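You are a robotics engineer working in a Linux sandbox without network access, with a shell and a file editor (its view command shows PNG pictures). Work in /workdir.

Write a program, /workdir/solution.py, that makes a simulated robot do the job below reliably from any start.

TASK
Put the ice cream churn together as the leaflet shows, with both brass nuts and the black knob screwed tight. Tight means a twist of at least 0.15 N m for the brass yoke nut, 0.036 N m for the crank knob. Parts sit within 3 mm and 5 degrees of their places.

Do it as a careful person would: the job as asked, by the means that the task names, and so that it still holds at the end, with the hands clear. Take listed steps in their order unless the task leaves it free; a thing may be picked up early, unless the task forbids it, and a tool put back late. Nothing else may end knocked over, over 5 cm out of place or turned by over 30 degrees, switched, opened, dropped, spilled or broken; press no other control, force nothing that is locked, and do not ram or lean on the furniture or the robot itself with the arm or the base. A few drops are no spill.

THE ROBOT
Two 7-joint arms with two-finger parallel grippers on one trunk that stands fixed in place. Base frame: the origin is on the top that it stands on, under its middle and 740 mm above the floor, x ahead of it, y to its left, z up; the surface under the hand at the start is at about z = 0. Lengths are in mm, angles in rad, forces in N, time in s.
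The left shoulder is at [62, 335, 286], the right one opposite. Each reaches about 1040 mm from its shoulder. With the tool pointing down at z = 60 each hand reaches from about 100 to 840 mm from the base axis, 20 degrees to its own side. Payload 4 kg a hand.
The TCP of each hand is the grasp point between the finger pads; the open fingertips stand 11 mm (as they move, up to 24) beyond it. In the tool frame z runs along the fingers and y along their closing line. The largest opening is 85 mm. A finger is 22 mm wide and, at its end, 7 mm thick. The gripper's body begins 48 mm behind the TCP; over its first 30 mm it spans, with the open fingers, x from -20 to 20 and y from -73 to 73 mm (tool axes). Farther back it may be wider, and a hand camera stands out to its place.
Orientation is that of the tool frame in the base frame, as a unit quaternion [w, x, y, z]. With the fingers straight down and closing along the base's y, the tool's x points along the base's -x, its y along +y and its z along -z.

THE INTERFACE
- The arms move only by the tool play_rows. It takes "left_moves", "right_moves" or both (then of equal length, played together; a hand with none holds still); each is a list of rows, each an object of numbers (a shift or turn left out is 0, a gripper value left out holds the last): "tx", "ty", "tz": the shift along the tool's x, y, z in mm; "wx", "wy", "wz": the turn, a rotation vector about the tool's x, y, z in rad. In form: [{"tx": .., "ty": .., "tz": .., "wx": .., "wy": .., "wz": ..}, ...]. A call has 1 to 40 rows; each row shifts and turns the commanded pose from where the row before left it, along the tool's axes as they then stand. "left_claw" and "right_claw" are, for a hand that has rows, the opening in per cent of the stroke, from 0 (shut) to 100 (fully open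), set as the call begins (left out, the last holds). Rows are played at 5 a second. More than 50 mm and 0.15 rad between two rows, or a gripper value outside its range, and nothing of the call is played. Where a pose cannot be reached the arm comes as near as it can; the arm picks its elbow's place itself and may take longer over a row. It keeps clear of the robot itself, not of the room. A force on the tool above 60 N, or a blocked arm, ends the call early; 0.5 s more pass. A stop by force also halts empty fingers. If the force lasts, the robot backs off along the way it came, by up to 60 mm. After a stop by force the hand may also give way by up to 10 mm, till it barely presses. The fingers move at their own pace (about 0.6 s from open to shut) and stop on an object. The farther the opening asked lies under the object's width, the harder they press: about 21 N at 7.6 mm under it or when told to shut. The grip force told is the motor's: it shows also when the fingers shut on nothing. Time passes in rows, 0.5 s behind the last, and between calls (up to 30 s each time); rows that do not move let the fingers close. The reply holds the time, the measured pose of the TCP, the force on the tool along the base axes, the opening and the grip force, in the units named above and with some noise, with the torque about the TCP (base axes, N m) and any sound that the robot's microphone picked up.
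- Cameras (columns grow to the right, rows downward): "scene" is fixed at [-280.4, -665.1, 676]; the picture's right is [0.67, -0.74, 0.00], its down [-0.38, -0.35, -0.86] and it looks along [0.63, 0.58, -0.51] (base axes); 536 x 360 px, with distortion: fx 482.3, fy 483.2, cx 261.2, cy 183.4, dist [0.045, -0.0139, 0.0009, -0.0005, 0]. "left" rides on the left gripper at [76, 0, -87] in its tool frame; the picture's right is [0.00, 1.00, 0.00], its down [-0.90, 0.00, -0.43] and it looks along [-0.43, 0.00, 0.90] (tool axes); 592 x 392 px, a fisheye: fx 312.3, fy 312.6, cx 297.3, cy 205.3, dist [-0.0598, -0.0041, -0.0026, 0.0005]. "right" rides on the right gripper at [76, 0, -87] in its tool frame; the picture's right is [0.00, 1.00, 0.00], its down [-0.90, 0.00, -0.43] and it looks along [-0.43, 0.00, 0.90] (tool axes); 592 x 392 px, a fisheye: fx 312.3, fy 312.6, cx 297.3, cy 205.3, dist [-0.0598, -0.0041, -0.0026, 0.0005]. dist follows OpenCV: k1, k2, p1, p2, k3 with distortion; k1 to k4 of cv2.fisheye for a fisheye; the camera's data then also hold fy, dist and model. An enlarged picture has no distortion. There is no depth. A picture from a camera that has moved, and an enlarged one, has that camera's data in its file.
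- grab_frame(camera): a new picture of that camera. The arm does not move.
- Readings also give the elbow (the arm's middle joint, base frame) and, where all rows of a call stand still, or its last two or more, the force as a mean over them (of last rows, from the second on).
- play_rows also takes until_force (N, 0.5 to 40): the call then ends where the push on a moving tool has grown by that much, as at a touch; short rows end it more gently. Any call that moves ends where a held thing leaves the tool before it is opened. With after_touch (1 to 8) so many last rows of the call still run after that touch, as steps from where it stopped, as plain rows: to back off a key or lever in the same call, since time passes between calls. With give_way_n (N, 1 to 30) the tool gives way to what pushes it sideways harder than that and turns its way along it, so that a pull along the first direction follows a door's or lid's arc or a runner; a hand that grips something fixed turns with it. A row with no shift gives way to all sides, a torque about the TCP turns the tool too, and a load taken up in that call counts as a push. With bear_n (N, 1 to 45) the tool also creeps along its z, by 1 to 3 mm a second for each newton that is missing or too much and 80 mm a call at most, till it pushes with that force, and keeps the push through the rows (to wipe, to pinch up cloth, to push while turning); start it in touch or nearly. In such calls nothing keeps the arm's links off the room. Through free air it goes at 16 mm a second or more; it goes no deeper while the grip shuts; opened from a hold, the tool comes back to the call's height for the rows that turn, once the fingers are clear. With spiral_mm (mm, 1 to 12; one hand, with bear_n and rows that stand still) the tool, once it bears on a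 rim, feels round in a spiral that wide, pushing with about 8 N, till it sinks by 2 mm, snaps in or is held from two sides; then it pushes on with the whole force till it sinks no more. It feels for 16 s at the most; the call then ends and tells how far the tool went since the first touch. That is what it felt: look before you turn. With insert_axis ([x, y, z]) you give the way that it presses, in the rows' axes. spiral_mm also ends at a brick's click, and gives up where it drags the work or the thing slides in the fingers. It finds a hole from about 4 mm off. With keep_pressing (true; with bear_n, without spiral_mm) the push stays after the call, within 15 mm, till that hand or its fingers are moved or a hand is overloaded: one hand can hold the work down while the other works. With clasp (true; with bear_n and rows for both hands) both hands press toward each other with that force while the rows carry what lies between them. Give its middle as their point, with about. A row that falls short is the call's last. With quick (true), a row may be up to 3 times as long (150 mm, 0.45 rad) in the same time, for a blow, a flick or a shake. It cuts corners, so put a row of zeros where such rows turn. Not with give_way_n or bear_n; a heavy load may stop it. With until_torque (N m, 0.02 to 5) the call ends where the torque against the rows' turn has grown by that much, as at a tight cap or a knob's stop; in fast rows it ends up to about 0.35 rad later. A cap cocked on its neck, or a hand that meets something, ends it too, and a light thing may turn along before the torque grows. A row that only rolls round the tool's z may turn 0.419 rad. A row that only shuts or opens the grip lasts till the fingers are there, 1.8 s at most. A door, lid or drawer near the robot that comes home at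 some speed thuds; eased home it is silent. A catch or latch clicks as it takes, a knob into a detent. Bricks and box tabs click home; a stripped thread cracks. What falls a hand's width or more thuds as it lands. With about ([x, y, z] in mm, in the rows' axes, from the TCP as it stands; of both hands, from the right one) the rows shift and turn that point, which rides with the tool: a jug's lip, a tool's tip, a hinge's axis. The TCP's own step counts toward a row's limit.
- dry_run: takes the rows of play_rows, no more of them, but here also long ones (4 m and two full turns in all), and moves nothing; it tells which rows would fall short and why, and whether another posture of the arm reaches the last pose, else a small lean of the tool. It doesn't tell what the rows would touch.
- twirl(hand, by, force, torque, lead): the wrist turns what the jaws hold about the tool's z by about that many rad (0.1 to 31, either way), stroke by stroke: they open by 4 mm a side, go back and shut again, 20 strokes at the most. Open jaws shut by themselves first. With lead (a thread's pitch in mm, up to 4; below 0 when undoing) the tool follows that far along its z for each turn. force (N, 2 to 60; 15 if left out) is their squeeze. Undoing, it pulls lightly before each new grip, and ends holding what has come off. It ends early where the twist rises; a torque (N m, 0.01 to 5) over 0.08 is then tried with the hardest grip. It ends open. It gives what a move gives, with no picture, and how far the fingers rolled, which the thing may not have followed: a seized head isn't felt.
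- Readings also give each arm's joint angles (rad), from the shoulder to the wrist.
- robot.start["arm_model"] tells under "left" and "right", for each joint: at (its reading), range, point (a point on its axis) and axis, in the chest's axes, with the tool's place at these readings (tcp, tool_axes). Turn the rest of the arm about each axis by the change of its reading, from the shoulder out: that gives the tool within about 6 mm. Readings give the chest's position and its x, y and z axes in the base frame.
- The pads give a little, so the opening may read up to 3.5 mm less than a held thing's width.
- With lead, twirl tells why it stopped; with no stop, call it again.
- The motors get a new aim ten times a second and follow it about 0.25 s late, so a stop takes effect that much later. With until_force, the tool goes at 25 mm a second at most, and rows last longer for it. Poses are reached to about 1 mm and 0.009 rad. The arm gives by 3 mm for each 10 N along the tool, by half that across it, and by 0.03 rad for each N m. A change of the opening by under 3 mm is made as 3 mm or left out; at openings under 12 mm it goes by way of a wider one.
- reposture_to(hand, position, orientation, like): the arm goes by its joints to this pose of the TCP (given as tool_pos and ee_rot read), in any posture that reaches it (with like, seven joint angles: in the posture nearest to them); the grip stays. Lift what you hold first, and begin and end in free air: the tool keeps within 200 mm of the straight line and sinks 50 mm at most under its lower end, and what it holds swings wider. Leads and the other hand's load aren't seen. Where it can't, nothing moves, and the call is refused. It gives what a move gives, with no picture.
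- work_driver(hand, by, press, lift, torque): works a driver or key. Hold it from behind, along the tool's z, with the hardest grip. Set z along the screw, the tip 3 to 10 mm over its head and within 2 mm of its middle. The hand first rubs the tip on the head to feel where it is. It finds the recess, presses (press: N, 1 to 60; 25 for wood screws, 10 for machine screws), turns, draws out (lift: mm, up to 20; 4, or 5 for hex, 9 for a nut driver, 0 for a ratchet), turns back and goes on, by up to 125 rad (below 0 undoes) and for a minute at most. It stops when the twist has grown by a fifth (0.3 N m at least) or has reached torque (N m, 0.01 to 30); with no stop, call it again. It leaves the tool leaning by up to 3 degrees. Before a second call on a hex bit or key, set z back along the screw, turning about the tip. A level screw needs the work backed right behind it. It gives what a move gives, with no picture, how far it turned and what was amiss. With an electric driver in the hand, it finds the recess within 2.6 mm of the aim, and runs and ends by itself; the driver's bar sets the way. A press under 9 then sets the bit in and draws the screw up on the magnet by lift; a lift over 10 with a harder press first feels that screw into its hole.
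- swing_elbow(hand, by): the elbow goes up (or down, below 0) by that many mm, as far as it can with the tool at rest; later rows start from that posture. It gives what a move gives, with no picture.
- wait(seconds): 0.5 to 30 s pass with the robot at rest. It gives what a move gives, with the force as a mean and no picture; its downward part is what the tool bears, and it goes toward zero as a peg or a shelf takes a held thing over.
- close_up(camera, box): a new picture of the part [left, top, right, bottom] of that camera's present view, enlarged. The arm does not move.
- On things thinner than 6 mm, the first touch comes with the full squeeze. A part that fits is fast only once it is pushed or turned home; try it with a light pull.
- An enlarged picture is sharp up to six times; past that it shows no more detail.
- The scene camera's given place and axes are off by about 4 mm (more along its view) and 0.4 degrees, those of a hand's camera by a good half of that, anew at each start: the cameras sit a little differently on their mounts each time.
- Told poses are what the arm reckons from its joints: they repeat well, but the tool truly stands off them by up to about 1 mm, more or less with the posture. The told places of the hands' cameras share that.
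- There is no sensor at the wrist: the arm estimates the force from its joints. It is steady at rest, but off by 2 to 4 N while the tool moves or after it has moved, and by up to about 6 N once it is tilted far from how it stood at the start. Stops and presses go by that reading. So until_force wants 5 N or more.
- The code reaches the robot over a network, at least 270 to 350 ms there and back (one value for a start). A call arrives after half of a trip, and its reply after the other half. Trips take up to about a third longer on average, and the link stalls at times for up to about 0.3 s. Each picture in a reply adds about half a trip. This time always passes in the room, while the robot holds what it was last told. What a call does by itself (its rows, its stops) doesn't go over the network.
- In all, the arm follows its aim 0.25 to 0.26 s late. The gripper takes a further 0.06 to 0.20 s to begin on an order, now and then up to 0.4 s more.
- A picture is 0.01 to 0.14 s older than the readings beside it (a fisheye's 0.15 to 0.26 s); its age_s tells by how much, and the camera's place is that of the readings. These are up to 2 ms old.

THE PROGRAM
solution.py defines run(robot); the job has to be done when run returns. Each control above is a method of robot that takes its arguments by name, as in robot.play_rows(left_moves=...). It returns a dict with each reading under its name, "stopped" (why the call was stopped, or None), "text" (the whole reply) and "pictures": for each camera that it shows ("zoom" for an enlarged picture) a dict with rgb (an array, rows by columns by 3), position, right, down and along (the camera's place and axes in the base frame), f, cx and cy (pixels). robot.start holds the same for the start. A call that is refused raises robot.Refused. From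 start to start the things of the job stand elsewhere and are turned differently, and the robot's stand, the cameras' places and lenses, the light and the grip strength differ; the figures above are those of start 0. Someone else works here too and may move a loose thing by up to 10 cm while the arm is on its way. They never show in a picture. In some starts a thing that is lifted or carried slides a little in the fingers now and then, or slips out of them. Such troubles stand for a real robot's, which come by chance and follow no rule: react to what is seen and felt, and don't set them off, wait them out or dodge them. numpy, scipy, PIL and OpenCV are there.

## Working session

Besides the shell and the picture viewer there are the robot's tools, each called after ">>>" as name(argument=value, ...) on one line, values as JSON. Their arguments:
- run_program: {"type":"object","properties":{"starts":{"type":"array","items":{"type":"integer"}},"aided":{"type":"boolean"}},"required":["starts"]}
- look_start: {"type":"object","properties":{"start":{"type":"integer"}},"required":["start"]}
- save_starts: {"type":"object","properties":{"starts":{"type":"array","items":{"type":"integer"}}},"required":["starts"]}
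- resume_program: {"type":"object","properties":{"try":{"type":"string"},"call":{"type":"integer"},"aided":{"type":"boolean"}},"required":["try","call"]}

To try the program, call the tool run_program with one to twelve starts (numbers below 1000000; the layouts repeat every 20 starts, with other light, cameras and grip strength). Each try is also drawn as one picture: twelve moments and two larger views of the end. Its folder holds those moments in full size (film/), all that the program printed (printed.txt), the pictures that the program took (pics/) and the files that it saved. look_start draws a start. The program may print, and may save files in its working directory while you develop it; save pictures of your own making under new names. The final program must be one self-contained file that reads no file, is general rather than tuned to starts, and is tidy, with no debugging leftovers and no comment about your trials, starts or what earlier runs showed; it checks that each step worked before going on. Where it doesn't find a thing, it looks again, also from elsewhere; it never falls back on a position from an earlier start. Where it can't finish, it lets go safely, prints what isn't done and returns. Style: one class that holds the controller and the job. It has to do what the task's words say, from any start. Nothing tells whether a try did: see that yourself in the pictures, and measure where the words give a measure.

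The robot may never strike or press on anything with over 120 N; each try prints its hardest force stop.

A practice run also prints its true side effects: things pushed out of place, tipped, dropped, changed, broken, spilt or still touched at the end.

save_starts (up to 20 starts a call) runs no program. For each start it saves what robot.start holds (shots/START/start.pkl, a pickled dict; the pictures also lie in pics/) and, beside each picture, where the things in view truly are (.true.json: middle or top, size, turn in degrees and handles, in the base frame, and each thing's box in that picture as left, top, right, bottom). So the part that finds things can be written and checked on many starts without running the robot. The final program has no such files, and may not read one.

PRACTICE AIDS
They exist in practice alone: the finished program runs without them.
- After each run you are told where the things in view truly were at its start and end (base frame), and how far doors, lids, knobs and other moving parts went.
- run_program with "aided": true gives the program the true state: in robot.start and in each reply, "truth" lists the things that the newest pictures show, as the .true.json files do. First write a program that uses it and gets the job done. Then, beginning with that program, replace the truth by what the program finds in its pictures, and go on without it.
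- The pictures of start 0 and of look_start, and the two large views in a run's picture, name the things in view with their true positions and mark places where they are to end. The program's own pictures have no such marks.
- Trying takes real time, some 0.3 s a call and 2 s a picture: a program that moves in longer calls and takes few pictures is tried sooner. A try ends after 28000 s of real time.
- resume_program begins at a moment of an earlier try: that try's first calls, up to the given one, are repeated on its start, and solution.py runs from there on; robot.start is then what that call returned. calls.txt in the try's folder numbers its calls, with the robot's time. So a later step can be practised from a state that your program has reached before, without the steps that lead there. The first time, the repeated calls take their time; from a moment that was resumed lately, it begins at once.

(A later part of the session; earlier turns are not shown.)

```bash
cd /workdir; sed -n 1,700p solution.py
```

```text
"""Puts the ice cream churn together: can, dasher, cover, yoke, nuts, crank, knob.

Every part is known by its shape. The hand cameras find it by matching that shape's edges, on the
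table, in the fingers and on the churn. Poses are 4 x 4 matrices, in mm and rad.
"""
import heapq
from functools import cache
from itertools import product
from types import SimpleNamespace as Record

import cv2
import numpy as np
from scipy.ndimage import maximum_filter
from scipy.spatial import ConvexHull, cKDTree
from scipy.spatial.transform import Rotation

HANDS = ("left", "right")
X, Y, Z = np.eye(3)
DEG = np.pi / 180


# ---------------------------------------------------------------- poses

def shift(x, y=None, z=None):
    pose = np.eye(4)
    pose[:3, 3] = x if y is None else (x, y, z)
    return pose


def turn(vector, about=(0, 0, 0)):
    pose = np.eye(4)
    pose[:3, :3] = Rotation.from_rotvec(vector).as_matrix()
    pose[:3, 3] = about - pose[:3, :3] @ about
    return pose


def frame(x, y, z, origin):
    pose = np.eye(4)
    pose[:3] = np.c_[x, y, z, origin]
    return pose


def inverse(pose):
    back = np.eye(4)
    back[:3, :3] = pose[:3, :3].T
    back[:3, 3] = -pose[:3, :3].T @ pose[:3, 3]
    return back


def apply(pose, points):
    return np.asarray(points, float) @ pose[:3, :3].T + pose[:3, 3]


def rotvec(pose):
    return Rotation.from_matrix(pose[:3, :3]).as_rotvec()


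def norm(vectors):
    return np.linalg.norm(vectors, axis=-1)


def unit(vectors):
    return vectors / (norm(vectors)[..., None] + 1e-12)


def wrap(angle, period=2 * np.pi):
    return (angle + period / 2) % period - period / 2


def heading(pose):
    return np.arctan2(pose[1, 0], pose[0, 0])


def lean(pose):
    return np.arccos(np.clip(pose[2, 2], -1, 1))


def angle_between(a, b):
    return np.arccos(np.clip((np.sum(a[:3, :3] * b[:3, :3]) - 1) / 2, -1, 1))


def swing_between(a, b):
    """The least turn that takes one direction into another, as a rotation vector."""
    return unit(np.cross(a, b)) * np.arctan2(norm(np.cross(a, b)), a @ b)


def compass(angle):
    return np.array([np.cos(angle), np.sin(angle), 0.0])


def with_neighbours(pose, radius):
    """A pose, and six more that lie round it on the level."""
    return [pose, *(shift(radius * compass(angle * DEG)) @ pose for angle in range(0, 360, 60))]


def upright(origin, yaw=0.0):
    return shift(origin) @ turn(Z * yaw)


def pointing_down(origin, yaw=0.0, pitch=0.0):
    """A tool pose: at yaw 0 the camera is on the robot's side; pitch raises the camera."""
    return upright(origin, yaw) @ turn(Y * (np.pi + pitch))


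# ---------------------------------------------------------------- shapes

def solid(corners, creases=True, seen=True):
    """The convex hull of corners, with its edges as rows: two ends, two face normals, sharpness."""
    corners = np.asarray(corners, float)
    hull = ConvexHull(corners)
    faces = hull.equations
    edges = []
    for face, others in enumerate(hull.neighbors if seen else ()):
        for k, other in enumerate(others):
            flat = faces[face, :3] @ faces[other, :3]
            if other > face and flat < 0.99999:
                ends = corners[np.delete(hull.simplices[face], k)].ravel()
                edges.append([*ends, *faces[face, :3], *faces[other, :3], creases and flat < 0.85])
    return Record(edges=edges, planes=np.unique(faces.round(4), axis=0),
                  triangles=corners[hull.simplices])


def block(xs, ys, zs, **options):
    return solid(list(product(xs, ys, zs)), **options)


def circle(radius, z, x=0.0, sides=40):
    angles = np.arange(sides) * 2 * np.pi / sides
    radius = radius / np.cos(np.pi / sides)
    return np.c_[x + radius * np.cos(angles), radius * np.sin(angles), np.full(sides, float(z))]


def lathe(profile, x=0.0, sides=40, **options):
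    return solid(np.vstack([circle(r, z, x, sides) for r, z in profile]), **options)


def mark(corners, normal=Z):
    """A closed line on a face, such as the mouth of a hole."""
    corners = np.asarray(corners, float)
    edges = [[*a, *b, *normal, *normal, True] for a, b in zip(corners, np.roll(corners, -1, 0))]
    return Record(edges=edges, planes=None, triangles=np.zeros((0, 3, 3)))


def square(half, z):
    return [(half, half, z), (-half, half, z), (-half, -half, z), (half, -half, z)]


def shape(pieces, spacing=2.0, grain=5.0):
    """Joins solids and marks: samples along their edges, and a cloud of points on their faces."""
    edges = np.array([edge for piece in pieces for edge in piece.edges], float).reshape(-1, 13)
    spans = edges[:, 3:6] - edges[:, :3]
    counts = np.ceil(norm(spans) / spacing).astype(int)
    row = np.repeat(np.arange(len(edges)), counts)
    along = (np.arange(len(row)) - np.repeat(np.cumsum(counts) - counts, counts) + 0.5) / counts[row]
    solids = [piece for piece in pieces if piece.planes is not None]
    triangles = np.vstack([piece.triangles for piece in solids])
    cloud = []
    for triangle in triangles:
        n = int(np.ceil(norm(triangle - np.roll(triangle, 1, 0)).max() / grain))
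        i, j = np.triu_indices(n + 1)
        cloud.append(np.c_[i, j - i, n - j] @ triangle / n)
    cloud = np.vstack(cloud)
    cloud = cloud[np.unique(np.floor(cloud / grain), axis=0, return_index=True)[1]]
    corners = np.unique(triangles.reshape(-1, 3), axis=0)
    centre = (corners.min(0) + corners.max(0)) / 2
    return Record(points=edges[row, :3] + along[:, None] * spans[row], tangents=unit(spans)[row],
                  normals=edges[row, 6:12].reshape(-1, 2, 3), sharp=edges[row, 12] > 0,
                  lengths=(norm(spans) / counts)[row], solids=[bounded(piece) for piece in solids],
                  cloud=cloud, corners=corners, centre=centre, radius=norm(corners - centre).max())


def bounded(piece):
    corners = piece.triangles.reshape(-1, 3)
    centre = (corners.min(0) + corners.max(0)) / 2
    return Record(planes=piece.planes, corners=np.unique(corners, axis=0), centre=centre,
                  radius=norm(corners - centre).max())


def hidden(solids, points, eye, margin):
    """Which points are hidden from the eye by the solids, each grown by margin."""
    rays = eye - points
    ways = unit(rays)
    result = np.zeros(len(points), bool)
    for body in solids:
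        near = norm(np.cross(body.centre - points, ways)) < body.radius + abs(margin)
        near = np.flatnonzero(near & ~result)
        if len(near):
            outside = points[near] @ body.planes[:, :3].T + body.planes[:, 3] - margin
            rate = rays[near] @ body.planes[:, :3].T + 1e-9
            reach = -outside / rate
            enter = np.where(rate < 0, reach, 0).max(1)
            leave = np.where(rate > 0, reach, 1).min(1)
            result[near] = np.maximum(enter, 0) < np.minimum(leave, 1)
    return result


def fingertip(opening):
    """How far the fingertips stand beyond the TCP."""
    return 23.6 - 57.2 + np.sqrt(57.2 ** 2 - (opening / 2 - 5.3) ** 2)


def hand_boxes(opening):
    """The hand as boxes (low corner, high corner) in the tool frame; y is mirrored. Pads first."""
    half, tip = opening / 2, fingertip(opening)
    return np.array([
        [(-11, half, tip - 38), (11, half + 7.5, tip)],
        [(-8, half + 7, tip - 40), (8, half + 14.5, tip - 6.5)],
        [(-18, half + 1, tip - 60), (18, half + 17, tip - 36.5)],
        [(-15, half + 10, tip - 70), (15, half + 35, tip - 43)],
        [(-20, 0, -96), (20, 62 + 0.16 * opening, -48)],
        [(-40, 0, -300), (40, 42, -92)],
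        [(40, 0, -126), (100, 16, -84)],
        [(-54, 0, -122), (-40, 16, -84)],
        [(40, 0, -170), (74, 49, -142)],
        [(-60, 0, -370), (60, 65, -260)]], float)


# ---------------------------------------------------------------- pictures

def project(view, points):
    """Pixels of points given in the base frame."""
    x, y, z = ((points - view.pose[:3, 3]) @ view.pose[:3, :3]).T
    if view.fisheye is None:
        scale = 1 / np.maximum(z, 1.0)
    else:
        radius = np.hypot(x, y) + 1e-9
        angle = np.arctan2(radius, z)
        bent = np.minimum(angle, 1.2) ** 2
        scale = angle * np.polyval([*view.fisheye[::-1], 1], bent) / radius
    return np.stack([x * scale, y * scale], -1) * view.focal + view.middle


def sample(image, pixels):
    pixels = pixels.astype(np.float32)
    return cv2.remap(image, pixels[..., 0], pixels[..., 1], cv2.INTER_LINEAR,
                     borderMode=cv2.BORDER_REPLICATE)


def in_picture(view, pixels, border=6):
    rows, columns = view.image.shape[:2]
    inside = (pixels > border).all(-1) & (pixels < (columns - border, rows - border)).all(-1)
    if view.fisheye is not None:
        inside &= norm(pixels - view.middle) < 0.92 * view.focal[0]
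    return inside


# ---------------------------------------------------------------- the things

STUD_X, STUD_TOP, LUG_TOP = 88.1, 144.0, 124.0
FOOT, BAR_TOP, YOKE_TOP = 5.5, 26.6, 35.0
DASHER_TOP, CRANK_REACH, BOARD_TOP = 165.0, 56.1, 9.0
BOARDS, NUTS = ("first board", "second board"), ("first nut", "second nut")


def pail_shape():
    pieces = [mark(circle(radius, z, sides=60))
              for radius, z in ((74.1, 122), (65, 122), (40.1, 33.6), (36.9, 33.6), (63.7, 0))]
    for k in range(20):
        pieces.append(solid([(radius * np.cos(angle), radius * np.sin(angle), z)
                             for angle in np.array([k - 0.02, k + 1.02]) * np.pi / 10
                             for radius, z in ((73.6, 122), (66.5, 122), (63.7, 0), (54, 0))], seen=False))
    pieces.append(lathe([(55, 0), (55, 13.5)], sides=16, seen=False))
    for side in (-1, 1):
        pieces += [block((side * 70.3, side * 100.9), (-12.8, 12.8), (109, LUG_TOP), creases=False),
                   lathe([(3, LUG_TOP), (3, 143), (2, STUD_TOP)], side * STUD_X, 24, creases=False)]
    return shape(pieces, 3.0)


def stud_shape():
    return shape([lathe([(3, LUG_TOP + FOOT), (3, 143), (2, STUD_TOP)], sides=24, creases=False)], 0.7)


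def robot_shape(shoulders):
    """The robot's trunk and the arms' pillars, which hand and load have to keep clear of."""
    pieces = [lathe([(50, 0), (50, 70)], sides=12), block((-118, 86), (-34, 34), (70, 104)),
              solid(np.vstack([circle(20, 100, sides=12), circle(28, 600, -135, 12)]))]
    pieces += [solid(np.vstack([circle(58, z, sides=12) for z in (0, height + 60)]) + (x, y, 0))
               for x, y, height in shoulders]
    return shape(pieces, 500, 15)


def can_shape():
    return shape([lathe([(27.5, 0), (29, 1.5), (29, 108)]), mark(circle(27, 108))], 2.5)


def shaft_pieces(start):
    return [lathe([(4.45, start), (4.45, 140.6), (3.5, 141.6)], sides=24, creases=False),
            block((-2.9, 2.9), (-2.9, 2.9), (141.6, 153.2)),
            lathe([(2.5, 153.2), (2.5, 164), (1.6, DASHER_TOP)], sides=24, creases=False)]


def dasher_shape():
    pieces = shaft_pieces(0)
    for side in (-1, 1):
        bars = [((side * 18.1, side * 24.65), (-1.8, 1.8), (2.3, 84.9))]
        bars += [((side * 4, side * 18.1), (-1.4, 1.4), z) for z in ((0, 6.6), (38.5, 45.8), (77.7, 84.5))]
        for out, across, z in bars:
            pieces += [block(out, across, z, creases=False), block(across, out, z, creases=False)]
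    return shape(pieces, 1.2, 4.0)


def cover_shape():
    return shape([lathe([(23.5, 0), (25.7, 3), (25.7, 5.9)], creases=False),
                  lathe([(29.6, 5.9), (29.6, 8.9), (12, 12.9)]), lathe([(12, 12.9), (12, 24)]),
                  mark(circle(5.25, 24, sides=24)), mark(circle(5.25, 0, sides=24), -Z)], 2.0, 3.0)


def yoke_shape():
    pieces = [lathe([(25.85, 20.9), (25.85, 31.8), (10, YOKE_TOP)], creases=False),
              mark(circle(5.05, YOKE_TOP, sides=24))]
    for side in (-1, 1):
        pieces += [block((side * 69.9, side * 101), (-14, 14), (0, FOOT)),
                   block((side * 63.3, side * 69.9), (-14, 14), (0, 24.6), creases=False),
                   block((side * 15, side * 69.6), (-14, 14), (19, BAR_TOP)),
                   mark(circle(3.95, FOOT, side * STUD_X, 24))]
    return shape(pieces, 2.5, 4.0)


def nut_shape():
    return shape([lathe([(12, 4.4), (13.7, 6.3), (13.7, 14.2), (12, 17)], creases=False),
                  lathe([(7.4, 0), (7.4, 4.4)], sides=24), mark(circle(12, 17)), mark(circle(12.6, 4.4), -Z),
                  mark(circle(3.35, 17, sides=24)), mark(circle(3.35, 0, sides=24), -Z)], 1.5, 3.0)


def crank_shape():
    handle = [(5.5, 6.9), (8.9, 14.4), (10.3, 32.3), (7.45, 40.8), (6.2, 42)]
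    return shape([lathe([(11.7, 0), (11.7, 12.2)]), block((10, 66), (-5.4, 5.4), (0, 6.9)),
                  lathe(handle, CRANK_REACH, 24, creases=False),
                  mark(square(3.17, 12.2)), mark(square(3.17, 0), -Z)], 1.5, 3.0)


def knob_shape():
    head = [(11.6, 15), (12.8, 16.6), (12.8, 24.5), (11.7, 26.4), (6, 29)]
    return shape([lathe([(8.8, 0), (8.8, 15)], sides=32), lathe(head, sides=32, creases=False),
                  mark(circle(2.8, 0, sides=24), -Z)], 1.5, 3.0)


def board_shape():
    return shape([block((-110, 110), (-100, 100), (0, BOARD_TOP))], 6.0, 6.0)


def leaflet_shape():
    slope = np.array([0.5, 0, 0.866])
    face = np.cross(Y, -slope)
    pieces = [solid([s * slope + y * Y + x * X for s in (0, 305) for y in (-210, 210) for x in (0, 4)]),
              block((4, 193), (-210, 210), (0, 4), seen=False),
              solid([(x, y, z) for x, z in ((5, 0), (150, 0), (150, 250)) for y in (-205, 205)], seen=False)]
    for low, high, width in ((4, 93, 203), (93, 182, 101.5), (182, 271, 101.5), (93, 271, 203), (4, 271, 0.1)):
        corners = ((low, -width), (low, width), (high, width), (high, -width))
        pieces.append(mark([s * slope + y * Y + 0.3 * face for s, y in corners], face))
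    return shape(pieces, 8.0, 8.0)


def rounded(half_x, half_y, radius, z):
    ring = circle(radius, z, sides=28) @ turn(Z * np.pi / 28)[:3, :3]
    return ring + np.sign(ring) * (half_x - radius, half_y - radius, 0)


def basket_shape():
    laundry = np.vstack([rounded(90, 75, 40, 45), rounded(50, 45, 40, 110)])
    return shape([solid(np.vstack([rounded(117, 97, 24, 0), rounded(122.5, 102.5, 28, 45)])),
                  mark(rounded(119, 99, 25, 45)), solid(laundry, seen=False)], 6.0, 5.0)


def thing(body, period, rests=((0, 0),), grips=(), steady=0, colour=None):
    """period: the turn after which it looks the same, 0 if round. rests: its tilts and rolls on the table.
    grips: where the fingers may hold it. steady: the tilt from which it falls back upright. Angles in degrees."""
    poses = []
    for (tilt, roll), ground in product(rests, (0, BOARD_TOP) if grips else (0,)):
        poses.append(resting(body, turn(Y * tilt * DEG) @ turn(Z * roll * DEG), ground))
    return Record(body=body, period=period * DEG, rests=poses, grips=grips, steady=steady * DEG, colour=colour,
                  pose=None, ruled_out=[], dead_ends=[], taken=[])


def grip(width, low, high, at=(0, 0, 0), crosswise=False, ways=None, last=False, bulging=False):
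< truncated lines 376-420 >
...)):
    """Indices of the edge samples of a shape at this pose that the view should show."""
    eye = apply(inverse(pose), view.pose[:3, 3])
    front = np.einsum("nkj,nj->nk", body.normals, eye - body.points) > 0
    index = np.flatnonzero((front[:, 0] != front[:, 1]) | (body.sharp & front[:, 0]))
    index = index[in_picture(view, project(view, apply(pose, body.points[index])))]
    index = index[~hidden(body.solids, body.points[index], eye, -0.15)]
    for other, where, margin in (*blockers, *view.blockers):
        back = inverse(where)
        points = apply(back @ pose, body.points[index])
        index = index[~hidden(other.solids, points, apply(back, view.pose[:3, 3]), margin)]
    return index


def match_edges(body, pose, view, index, reach):
    """For each edge sample, the picture's best edge within about reach mm across it.

    Gives the sample, the direction in which it should move, by how much, how clear the edge is
    (0 to 1), and the size of a pixel there.
    """
    points = apply(pose, body.points[index])
    pixels = project(view, points)
    slopes = np.stack([project(view, points + 0.1 * axis) - pixels for axis in (X, Y, Z)], -1) / 0.1
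    along = np.einsum("nij,nj->ni", slopes, body.tangents[index] @ pose[:3, :3].T)
    across = unit(along)[:, ::-1] * (1, -1)
    ways = np.einsum("ni,nij->nj", across, slopes)
    pixel = 1 / norm(ways)
    spread = np.maximum(reach / pixel, 1.2)
    steps = np.arange(-(half := int(min(2.5 * spread.max(), 60)) + 2), half + 1)
    grid = pixels[:, None] + steps[:, None] * across[:, None]
    aside = 1.5 * unit(along)[:, None]
    before, middle, after = (sample(view.image, grid + k * aside) for k in (-1, 0, 1))
    rise = norm(np.gradient(before + middle + after, axis=1)) / 3
    sideways = norm(after - before) / 3
    clear = rise ** 2 / (rise ** 2 + 4 * sideways ** 2 + view.noise ** 2)
    peak = (rise >= np.roll(rise, 1, 1)) & (rise > np.roll(rise, -1, 1))
    peak[:, [0, -1]] = False
    merit = peak * clear * rise ** 0.3 * np.exp(-0.5 * (steps / spread[:, None]) ** 2)
    best = np.clip(merit.argmax(1), 1, len(steps) - 2)
    row = np.arange(len(index))
    a, b, c = (rise[row, best + k] for k in (-1, 0, 1))
    offset = steps[best] + np.clip((a - c) / (2 * (a - 2 * b + c) - 1e-6), -0.5, 0.5)
    return Record(points=points, ways=unit(ways), gap=offset * pixel, pixel=pixel,
                  clear=clear[row, best] * peak[row, best] * sample(view.trust, grid[None, row, best])[0],
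                  length=body.lengths[index] * norm(along) * pixel)


def edge_terms(found, centre, reach):
    """Least-squares rows of matched edges for a turn about centre and a shift, with weights."""
    rows = np.c_[np.cross(found.points - centre, found.ways), found.ways]
    slack = np.maximum(reach, 1.2 * found.pixel)
    weights = found.clear * found.length / (1 + (found.gap / slack) ** 2) ** 2
    return rows, weights * 12 / (found.length.sum() + 20) / (0.4 * slack) ** 2


def agreement(body, pose, views, blockers=(), slack=0.3):
    """The share of the shape's visible edges that the views show, and their length in mm."""
    shown = total = 0.0
    for view in views:
        index = visible_edges(body, pose, view, blockers)
        if len(index):
            found = match_edges(body, pose, view, index, slack)
            close = np.exp(-0.5 * (found.gap / np.maximum(slack, found.pixel)) ** 2)
            shown += found.length @ (found.clear * close)
            total += found.length.sum()
    return shown / (total + 20), total


def evidence(body, pose, views, blockers):
    """The length of a shape's edges that the views show, beyond what chance would give."""
    share, length = agreement(body, pose, views, blockers)
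    return (share - 0.25) * length


def fit(body, start, views, doubt, blockers=(), reaches=(3, 2, 1.2, 0.7, 0.4, 0.25), prior=None):
    """Refines a pose. doubt: how far it may be from the prior, as turns and shifts (6) or as the
    inverse of their covariance (6 x 6), in the base frame about the shape's middle."""
    pose, prior = start, start if prior is None else prior
    stiffness = np.diag(np.asarray(doubt, float) ** -2) if np.ndim(doubt) == 1 else doubt
    for k, reach in enumerate(reaches):
        if k % 2 == 0:
            seen = [(view, visible_edges(body, pose, view, blockers)) for view in views]
        for _ in range(2):
            centre = apply(pose, body.centre)
            away = np.r_[rotvec(pose @ inverse(prior)), centre - apply(prior, body.centre)]
            matrix, vector = stiffness.copy(), -stiffness @ away
            for view, index in seen:
                if len(index):
                    found = match_edges(body, pose, view, index, reach)
                    rows, weights = edge_terms(found, centre, reach)
                    matrix += rows.T * weights @ rows
                    vector += rows.T * weights @ found.gap
            step = np.linalg.solve(matrix, vector)
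            pose = shift(step[3:]) @ turn(step[:3], centre) @ pose
    return pose


def best_fit(body, starts, views, doubt, blockers):
    """The pose that fits best, refined from each of the starts, and its agreement."""
    poses = [fit(body, start, views, doubt, blockers) for start in starts]
    scores = [agreement(body, pose, views, blockers)[0] for pose in poses]
    return poses[np.argmax(scores)], max(scores)


def doubt_about(axes, doubts, centre):
    """For fit: doubts given as turns about and shifts along the axes of a pose."""
    back = axes[:3, :3].T
    lever = np.cross(axes[:3, 3] - centre, np.eye(3))
    change = np.block([[back, np.zeros((3, 3))], [back @ lever, back]])
    return change.T / np.square(doubts) @ change


def contrast(view, points, blockers):
    """How uneven the picture is at the points; 0 if most of them are hidden."""
    count = len(points)
    for body, pose, margin in (*blockers, *view.blockers):
        back = inverse(pose)
        points = points[~hidden(body.solids, apply(back, points), apply(back, view.pose[:3, 3]), margin + 4)]
    if len(points) < count / 2:
        return 0.0
    shades = sample(view.image, project(view, points)[None]).mean(-1)
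    return shades.std() / shades.mean()


def make_view(picture, pose, blockers=()):
    """A picture prepared for matching, taken from the camera pose given."""
    raw = picture["rgb"].astype(np.float32)
    image = cv2.GaussianBlur(raw, (0, 0), 0.9)
    grain = np.median(norm(np.gradient(image[::3], axis=1)[:, ::3]))
    fisheye = picture["dist"] if picture.get("model") == "fisheye" else None
    return Record(image=image, pose=pose, fisheye=fisheye, noise=float(np.clip(2.0 * grain, 1.5, 4)),
                  focal=np.array([picture["f"], picture.get("fy", picture["f"])]),
                  middle=np.array([picture["cx"], picture["cy"]]), blockers=list(blockers),
                  trust=np.ones(image.shape[:2], np.float32))


def told_pose(picture):
    axes = np.c_[picture["right"], picture["down"], picture["along"]]
    return frame(*Rotation.from_matrix(axes).as_matrix().T, picture["position"])


def calibrate(body, start, views):
    """Finds how a camera truly sits on its mount, and the pose of a thing that stands on the table,
    from views of that thing from all round."""
    pose, offset = start, np.eye(4)
    stiffness = np.diag(np.array([1e-3, 1e-3, 0.1, 10, 10, 0.1, 0.004, 0.004, 0.004, 2, 2, 3]) ** -2)
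    for reach in (4, 4, 3, 3, 2, 2, 1.2, 1.2, 0.7, 0.7, 0.5, 0.4, 0.4):
        away = np.r_[rotvec(pose @ inverse(start)), pose[:3, 3] - start[:3, 3], rotvec(offset), offset[:3, 3]]
        matrix, vector = stiffness.copy(), -stiffness @ away
        for view in views:
            view.pose = view.told @ offset
            found = match_edges(body, pose, view, visible_edges(body, pose, view), reach)
            rows, weights = edge_terms(found, pose[:3, 3], reach)
            axes, eye = view.pose[:3, :3], view.pose[:3, 3]
            rows = np.c_[rows, -np.cross(found.points - eye, found.ways) @ axes, -found.ways @ axes]
            matrix += 4 * rows.T * weights @ rows
            vector += 4 * rows.T * weights @ found.gap
        step = np.linalg.solve(matrix, vector)
        pose = shift(step[3:6]) @ turn(step[:3], pose[:3, 3]) @ pose
        offset = offset @ shift(step[9:]) @ turn(step[6:9])
    for view in views:
        view.pose = view.told @ offset
    return pose, offset


# ---------------------------------------------------------------- searching the table

CELL, LEVEL, WAYS = 2.0, 4.0, 8


def changes(view, earlier):
    """A copy of a view in which only that counts which the nearest of the earlier views did not show."""
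    before = min(earlier, key=lambda other: norm(other.pose[:3, 3] - view.pose[:3, 3]))
    rows, columns = view.trust.shape
    rays = (np.mgrid[:columns, :rows].T - view.middle) / view.focal @ view.pose[:3, :2].T + view.pose[:3, 2]
    points = view.pose[:3, 3] - rays * view.pose[2, 3] / np.minimum(rays[..., 2:], -0.01)
    pixels = project(before, points.reshape(-1, 3)).reshape(rows, columns, 2)
    new, old = np.log(view.image + 15), np.log(sample(before.image, pixels) + 15)
    old += np.median((new - old)[::5, ::5], axis=(0, 1))
    gap = np.maximum(new - cv2.dilate(old, None), cv2.erode(old, None) - new).max(-1)
    changed = (gap > 0.1) | ~in_picture(before, pixels)
    return Record(**{**vars(view), "trust": cv2.dilate(changed.astype(np.float32), np.ones((9, 9)))})


def table_edges(view, half=320):
    """The view's edges laid on the table's plane round the camera, one map for each direction,
    and a last map that tells how much each cell counts."""
    eye = view.pose[:3, 3]
    steps = np.arange(-half, half + 1.0)
    x, y = np.meshgrid(steps, steps, indexing="ij")
    points = np.stack([eye[0] + x, eye[1] + y, 0 * x], -1)
    pixels = project(view, points.reshape(-1, 3)).reshape(*x.shape, 2)
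    flat = sample(view.image, pixels)
    dx, dy = np.gradient(flat, axis=(0, 1))
    double = ((dx + 1j * dy) ** 2).sum(-1)
    rise, angle = np.sqrt(np.abs(double)), np.angle(double) / 2
    here, across = np.stack([y, x], -1) + half, np.stack([np.sin(angle), np.cos(angle)], -1)
    ridge = (rise >= sample(rise, here + across)) & (rise >= sample(rise, here - across))
    clear = ridge * sample(view.trust, pixels) * rise ** 2 / (rise ** 2 + view.noise ** 2)
    weight = np.exp(-(x ** 2 + y ** 2) / (0.45 * eye[2]) ** 2) * in_picture(view, pixels)
    for body, pose, _ in view.blockers:
        back = inverse(pose)
        free = ~hidden(body.solids, apply(back, points[::8, ::8].reshape(-1, 3)), apply(back, eye), 2)
        weight *= cv2.resize(free.reshape(x[::8, ::8].shape).astype(float), x.shape)
    maps = []
    for way in range(WAYS):
        fits = clear * np.maximum(np.cos(2 * (angle - way * np.pi / WAYS)), 0) ** 3
        fits = cv2.GaussianBlur(cv2.dilate(fits.astype(np.float32), np.ones((3, 3))), (0, 0), 1.0)
        maps.append((fits - 0.8 * cv2.GaussianBlur(fits, (0, 0), 6)) * weight)
    return np.array([*maps, weight], np.float32)[:, ::2, ::2].copy()


def edge_volume(views, top=170):
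    """Edge strength by height, direction and place: where the views agree there is a real edge."""
    eyes = np.array([view.pose[:3, 3] for view in views])
    low = eyes[:, :2].min(0) - 260
    rows, columns = np.ceil((eyes[:, :2].max(0) + 280 - low) / CELL).astype(int)
    maps = [table_edges(view) for view in views]
    levels = []
    for z in np.arange(0, top, LEVEL):
        total = np.zeros((WAYS + 1, rows, columns), np.float32)
        for eye, layers in zip(eyes, maps):
            scale = 1 - z / eye[2]
            row, column = (eye[:2] - low) / CELL - scale * (len(layers[0]) // 2)
            warp = np.array([[scale, 0, column], [0, scale, row]])
            total += [cv2.warpAffine(layer, warp, (columns, rows)) for layer in layers]
        levels.append((100 * total[:-1] / (total[-1] + 0.25)).astype(np.int8))
    return Record(levels=levels, low=low)


def template(body, pose, count=80):
    """Evenly spread samples of the level edges that a shape shows from above, and their normals' angles."""
    eye = apply(inverse(pose), (0, 0, 700))
    front = np.einsum("nkj,nj->nk", body.normals, eye - body.points) > 0
    points, tangents = apply(pose, body.points), body.tangents @ pose[:3, :3].T
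    shown = (front[:, 0] != front[:, 1]) | (body.sharp & front[:, 0])
    shown &= ~hidden(body.solids, body.points, eye, -0.15) & (points[:, 2] < 165)
    lengths = np.cumsum(shown * body.lengths * norm(tangents[:, :2]) ** 3)
    index = np.searchsorted(lengths, (np.arange(count) + 0.5) / count * lengths[-1])
    return points[index], np.arctan2(-tangents[index, 0], tangents[index, 1])


def proposals(volume, item, rests, count):
    """The likeliest (strength, pose) of a thing on the table: its rests, turned and shifted all over."""
    rows, columns = volume.levels[0].shape[1:]
    found = []
    for rest in rests:
        points, angles = template(item.body, rest)
        levels = np.clip(np.round(points[:, 2] / LEVEL).astype(int), 0, len(volume.levels) - 1)
        sweep = item.period if abs(rest[2, 2]) > 0.999 else 2 * np.pi
        turns = max(1, int(sweep * min(norm(points[:, :2]).max(), 200) / 4))
        best, best_yaw = np.zeros((rows, columns), np.int16), np.zeros((rows, columns), np.float32)
        for yaw in np.linspace(0, sweep, turns, endpoint=False):
            cells = np.round(apply(turn(Z * yaw), points)[:, :2] / CELL).astype(int)
            ways = np.round((angles + yaw) / np.pi * WAYS).astype(int) % WAYS
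            score = np.zeros_like(best)
            for level, way, (i, j) in zip(levels, ways, cells):
                layer = volume.levels[level][way, max(i, 0):rows + min(i, 0), max(j, 0):columns + min(j, 0)]
                score[max(-i, 0):rows - max(i, 0), max(-j, 0):columns - max(j, 0)] += layer
            best_yaw[score > best] = yaw
            np.maximum(best, score, out=best)
        for i, j in zip(*np.nonzero((best == maximum_filter(best, 9)) & (best > best.max() * 0.4))):
            place = volume.low + np.array([i, j]) * CELL
            found.append((best[i, j] / 100 / len(points), upright((*place, 0), best_yaw[i, j]) @ rest))
    return sorted(found, key=lambda entry: -entry[0])[:count]


def overlap(body, pose, others):
    """The share of a shape's surface that lies in or on other shapes."""
    points = apply(pose, body.cloud[::len(body.cloud) // 150 + 1])
    inside = np.zeros(len(points), bool)
    for other, where, _ in others:
        if norm(apply(where, other.centre) - apply(pose, body.centre)) < other.radius + body.radius:
            local = apply(inverse(where), points)
            for piece in other.solids:
                inside |= (local @ piece.planes[:, :3].T + piece.planes[:, 3]).max(1) < 1.5
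    return inside.mean()


def alike(body, pose, other):
    """Whether a shape lies in about the same place and the same way up at both poses."""
```

```bash
cd /workdir; sed -n 374,422p solution.py; echo ......; cat src/e_plan.py
```

```text
def grip(width, low, high, at=(0, 0, 0), crosswise=False, ways=None, last=False, bulging=False):
    """A stretch from low to high along a part's z, or crosswise along its x, through the point `at`.
    ways: the closing directions allowed, if not all. last: whether the part can be mounted in this grip.
    bulging: whether each pad touches at one point only, so that the part's weight can swing it round."""
    return Record(width=width, low=low, high=high, axes=shift(at) @ turn(Y * crosswise * np.pi / 2),
                  ways=ways, last=last, crosswise=crosswise, bulging=bulging)


def resting(body, pose, ground=0.0):
    """The pose shifted so that the shape's middle is over the origin and its foot on the ground."""
    middle = apply(pose, body.centre)
    return shift(-middle[0], -middle[1], ground - apply(pose, body.corners)[:, 2].min()) @ pose


def catalogue():
    """All things on the table, in the order in which they are looked for."""
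    leaning = ((0, 0), (90, 45), (90, 0), (40, 0), (40, 45), (60, 0), (60, 45))
    askew = [(15, roll) for roll in range(0, 360, 60)]
    things = {"pail": thing(pail_shape(), 180), "leaflet": thing(leaflet_shape(), 360),
              "basket": thing(basket_shape(), 180)}
    things.update({name: thing(board_shape(), 180) for name in BOARDS})
    faces, flanks = (0, 180), (90, 270)
    things.update(
        yoke=thing(yoke_shape(), 180, ((0, 0), (180, 0), (60, 90), (14, 90)), [
            grip(49.5, 20.9, 31.8, ways=flanks, last=True), grip(28, -55, 55, (0, 0, 23), True, flanks),
            grip(51.5, 27.5, 32, ways=faces)], 24),
        can=thing(can_shape(), 0, ((0, 0), (90, 0)), [grip(58, 76, 108, last=True), grip(58, 4, 76)]),
        dasher=thing(dasher_shape(), 90, leaning, [
            grip(8.9, 120, 141, last=True), grip(8.9, 98, 120), grip(49.3, 10, 80, ways=faces + flanks),
            grip(37.4, 10, 80, ways=(45, 135, 225, 315))]),
        cover=thing(cover_shape(), 0, ((0, 0), (180, 0), (14, 0), (139, 0)), [
            grip(24, 12.9, 24, last=True), grip(59, 5, 10), grip(24, -8, 8, (0, 0, 12), True, faces)], 50),
        crank=thing(crank_shape(), 360, ((0, 0), (85, 90), (85, -90), (153, 180), *askew), [
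            grip(23.6, 0, 12.2, ways=flanks, last=True), grip(20, 16, 36, (CRANK_REACH, 0, 0), bulging=True),
            grip(12.2, -7, 7, (0, 0, 6.1), True, faces), grip(6.9, 20, 38, (0, 0, 3.5), True, faces),
            grip(10.8, 20, 38, (0, 0, 3.5), True, flanks)], 24),
        knob=thing(knob_shape(), 0, ((0, 0), (180, 0), (78, 0), (98, 0)), [
            grip(25.6, 16.6, 24.5, last=True), grip(29, -4, 4, (0, 0, 14.5), True, faces)], 12, "black"))
    for name in NUTS:
        things[name] = thing(nut_shape(), 0, ((0, 0), (180, 0), (45, 0), (90, 0)), [
            grip(27.2, 6.3, 14.2, last=True), grip(17, -5, 5, (0, 0, 8.5), True, faces)], 16, "brass")
    return things

# ---------------------------------------------------------------- fitting a shape to pictures

def visible_edges(body, pose, view, blockers=()):
    """Indices of the edge samples of a shape at this pose that the view should show."""
    eye = apply(inverse(pose), view.pose[:3, 3])
......
# ---------------------------------------------------------------- room for the hand, and grips

BOX_SLACK = np.array([1.5, 1.5, 2.5, 3, 6, 8, 8, 8, 8, 12])
SPARE, RUN_UP, PUSH, CEILING, WIDE_OPEN = 16.0, 35.0, 45.0, 222.0, 85.0


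@cache
def hand_corners(opening):
    """The corners of the hand's boxes, box by box."""
    corners = np.array([list(product(*box.T)) for box in hand_boxes(opening)])
    return np.concatenate([corners, corners * (1, -1, 1)], 1)


def hand_shape(boxes, grain=500):
    return shape([block(box[:, 0], side * box[:, 1], box[:, 2], creases=False)
                  for box in boxes for side in (-1, 1)], 500, grain)


def ground(boards, points, margin=2.0):
    """The height of the table, or of a board, under the points."""
    on_board = np.zeros(points.shape[:-1], bool)
    for pose in boards:
        on_board |= (np.abs(apply(inverse(pose), points)[..., :2]) < np.array([110, 100]) + margin).all(-1)
    return on_board * BOARD_TOP


def clearance(scene, tool, opening, load=None):
    """The room in mm that a hand and its load (points in the tool frame) have to spare."""
    corners = apply(tool, hand_corners(opening))
    if ((corners[..., 2] - ground(scene.boards, corners)).min(1) < BOX_SLACK).any():
        return -10.0
    room = (box_gaps(hand_boxes(opening), tool, scene.columns) - BOX_SLACK).min()
    if load is not None and room > -1:
        room = min(room, scene.tree.query(apply(tool, load), distance_upper_bound=40)[0].min() - 3)
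    return min(room, 30.0)


def least_room(scene, tools, opening, load=None):
    return min(clearance(scene, tool, opening, load) for tool in tools)


def lowest(tool, opening, load=None):
    low = apply(tool, hand_corners(opening))[..., 2].min()
    return low if load is None else min(low, apply(tool, load)[:, 2].min())


def raised(tool, level, opening, load, way=Z):
    return shift(way * max(0, level - lowest(tool, opening, load))) @ tool


def ways_up(scene, tool, opening, load, way, heights):
    """Paths from a pose to travelling height: straight and, for a leaning tool, straightening it."""
    yield [tool, raised(tool, CEILING, opening, load, way)]
    for height in heights if tool[2, 2] > -0.98 else ():
        bend = shift(way * height) @ tool
        top = raised(turn(swing_between(tool[:3, 2], -Z), bend[:3, 3]) @ bend, CEILING, opening, load, way)
        if least_room(scene, between(bend, top, 20), opening, load) > 3:
            yield [tool, bend, top]
            return


def ways_out(scene, arm, tool, opening, load):
    """The room above a pose in the freest direction that the arm can follow, and the paths that way.
    If there is no such direction, the room is -inf and the paths go straight up."""
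    ways = [Z] + [Z + 0.35 * compass(angle) for angle in np.arange(8) * np.pi / 4]
    if tool[2, 2] < -0.6:
        ways.insert(1, tool[:3, 2] / tool[2, 2])
    heights = np.arange(12, max(13, CEILING + 10 - lowest(tool, opening, load)), 22)
    room, best = -np.inf, []
    for way in ways:
        gap = least_room(scene, [shift(way * height) @ tool for height in heights], opening, load)
        if gap > room + 1.5:
            paths = ways_up(scene, tool, opening, load, way, heights)
            if paths := [path for path in paths if np.isfinite(strain(arm, path[1:])).all()]:
                room, best = gap, paths
        if room > 2:
            break
    return room, best or list(ways_up(scene, tool, opening, load, Z, heights))


def way_across(scene, arm, start, goal, opening, load, long_way):
    """The lowest free path between the tops of two ways out, bowed away from the shoulder; None if there is none."""
    for level in CEILING + np.arange(0, 200, 25):
        up, down = (raised(pose, level, opening, load) for pose in (start, goal))
        path = np.array([up, *between(up, down, long_way=long_way)])
        spokes = path[:, :2, 3] - arm.shoulder[:2]
        least = np.minimum(np.linspace(*norm(spokes[[0, -1]]), len(path)), 450)
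        path[:, :2, 3] += unit(spokes) * np.maximum(0, least - norm(spokes))[:, None]
        if all(lowest(pose, opening, load) > CEILING - 5 and clearance(scene, pose, opening, load) > 3
               for pose in path[1:]):
            return list(path)
    return None


def crowding(room):
    """What it costs to have only this much room."""
    return max(0.0, 1 - room / 8) ** 2 * 2 if room >= 0 else np.inf


def strain(arm, tools):
    """What it costs an arm to reach each of the poses."""
    room = postures(arm, tools)[1].max(1)
    return np.where(room > 0.05, 5 * np.maximum(0, 0.35 - room), np.inf)


def cheapest_first(options, *further_costs):
    """Yields (cost, option) from such pairs by rising cost, with further costs reckoned only as needed."""
    heap = [(cost, 0, k, option) for k, (cost, option) in enumerate(options) if np.isfinite(cost)]
    heapq.heapify(heap)
    while heap:
        cost, stage, k, option = heapq.heappop(heap)
        if stage == len(further_costs):
            yield cost, option
        elif np.isfinite(cost := cost + further_costs[stage](option)):
            heapq.heappush(heap, (cost, stage + 1, k, option))


def drawn_back(tool):
    return tool @ shift(0, 0, -RUN_UP)


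def lowering(hand, tool):
    """The plan to lower a load till the tool is at this pose, and to leave it there."""
    return Record(hand=hand, goal=shift(0, 0, 25) @ tool, then=[tool, drawn_back(tool)], opening=None)


def pad_places(site, pitch):
    """The ways to lay the pads on a grip at this pitch, best first: (cost, tool pose about the grip's axis)."""
    stretch = np.linspace(site.low, site.high, 40)
    length = site.high - site.low
    places = {}
    heights = np.linspace(site.high, site.low, int(length / 10) + 3)
    for height, bite, edge in product(heights, (1, 2.5, 4, 6, 8, 10, 14, 20, 28), (0, 8, -8) if length < 5 else (0,)):
        aside, depth = np.sin(pitch) * (stretch - height) - edge, np.cos(pitch) * (stretch - height) + bite
        on_pad = (np.abs(aside) < 10) & (depth > 1) & (depth < 34)
        covered = on_pad.mean() * length
        if covered > min(3.5, length / 2) and (abs(pitch) > 0.6 or site.crosswise
                                               or height - bite * np.cos(pitch) > 1.5):
            cost = 2 * max(0, 1 - covered / min(length, 18)) + abs(aside[on_pad].mean()) / 12
            cost += max(0, 1 - depth[on_pad].mean() / 10) + bite / 200
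            tool = pointing_down((0, 0, height), 0, pitch) @ shift(edge, 0, bite - fingertip(site.width))
            places[tuple(np.round(tool[:3, 3] / 1.5))] = cost, tool
    return sorted(places.values(), key=lambda place: place[0])


def fits_fingers(body, site, tool):
    """Whether the fingers can come round a part and shut on it, the tool's pose being in its frame."""
    trials = ((site.width + 4, 0), (site.width + SPARE / 2, 0), (site.width + SPARE / 2, RUN_UP / 2))
    return all(box_gaps(hand_boxes(opening), tool @ shift(0, 0, -back), body.cloud.T).min() > 0.7
               for opening, back in trials)


def approaches(item):
    """The sides from which to take hold of a part where it lies, from above or aslant."""
    for site, pitch in product(item.grips, np.arange(-165, 181, 15) * DEG):
        up = (item.pose @ site.axes)[2, :3]
        overhang = item.body.centre - apply(site.axes, Z * (site.low + site.high) / 2)
        places, level = pad_places(site, pitch), np.arctan2(up[0], -up[1])
        ways = level + np.arange(0, 360, 15) * DEG if site.ways is None else np.array(site.ways) * DEG
        for way in ways if places else ():
            spin = site.axes @ turn(Z * (way - np.pi / 2))
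            tool = item.pose @ spin @ places[0][1]
            if tool[2, 2] < -0.4 and abs(tool[2, 1]) < 0.6:
                lever = abs(np.cross(Z, tool[:3, 1]) @ item.pose[:3, :3] @ overhang)
                yield Record(site=site, pitch=pitch, spin=spin, places=places, tool=tool, grasp=None,
                             cost=0.6 * (1 + tool[2, 2]) + 3 * abs(tool[2, 1]) + site.bulging * lever / 15)


def best_grasp(scene, item, approach):
    """The firmest grasp from this side that the part and its surroundings leave room for."""
    site, best = approach.site, Record(cost=np.inf)
    for (cost, place), spare in product(approach.places, (SPARE, SPARE / 2)):
        cost, tool, room = cost + (spare < SPARE), item.pose @ approach.spin @ place, np.inf
        for opening, back in ((site.width, 0), (site.width + spare, 0), (site.width + spare, RUN_UP)):
            if cost + crowding(room) < best.cost:
                room = min(room, clearance(scene, tool @ shift(0, 0, -back), opening))
        if cost + crowding(room) < best.cost and fits_fingers(item.body, site, approach.spin @ place):
            best = Record(cost=cost + crowding(room), site=site, place=place, tool=approach.spin @ place,
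                          opening=site.width + spare)
    return best


def set_down_poses(item, load):
    """How a part in hand can be let go of over the table, best first: (cost, its pose).
    Best so that it ends upright, else nearer to that than it was, else only somewhere roomier."""
    axes = [side * unit(axis) for axis in load.held[:2, :3] * (1, 1, 0) if norm(axis) > 0.2 for side in (1, -1)]
    tilts, ways = (item.steady / 2, item.steady, 76 * DEG, 90 * DEG, 105 * DEG), []
    for attitude in (np.eye(4), load.origin, *(turn(axis * tilt) for axis, tilt in product(axes, tilts) if tilt)):
        rise, tilt = -attitude[2, :3] @ load.held[2, :3], lean(attitude)
        rides = abs(attitude[2, :3] @ load.held[1, :3]) > 0.7 and tilt < 1    # it would stay on the lower finger
        if rise > -0.05 and not rides:
            pose = resting(item.body, attitude)
            heights = apply(pose @ inverse(load.held), hand_corners(load.site.width + SPARE))[..., 2].min(1)
            drop = max(0, (BOX_SLACK - heights).max() + 2)
            cost, middle = 2 * tilt / (item.steady + 0.01), apply(pose, item.body.centre)[2]
            if cost > 2:
                cost = 5 + tilt + middle / 12 + 15 * (tilt > lean(load.origin) - 0.4)
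            if drop < 2 + item.body.radius / 2 and (middle < 45 or tilt == 0):
                ways.append((cost + drop / 4 + 2 * (1 - rise) ** 2, shift(0, 0, drop) @ pose))
    return sorted(ways, key=lambda way: way[0])
```

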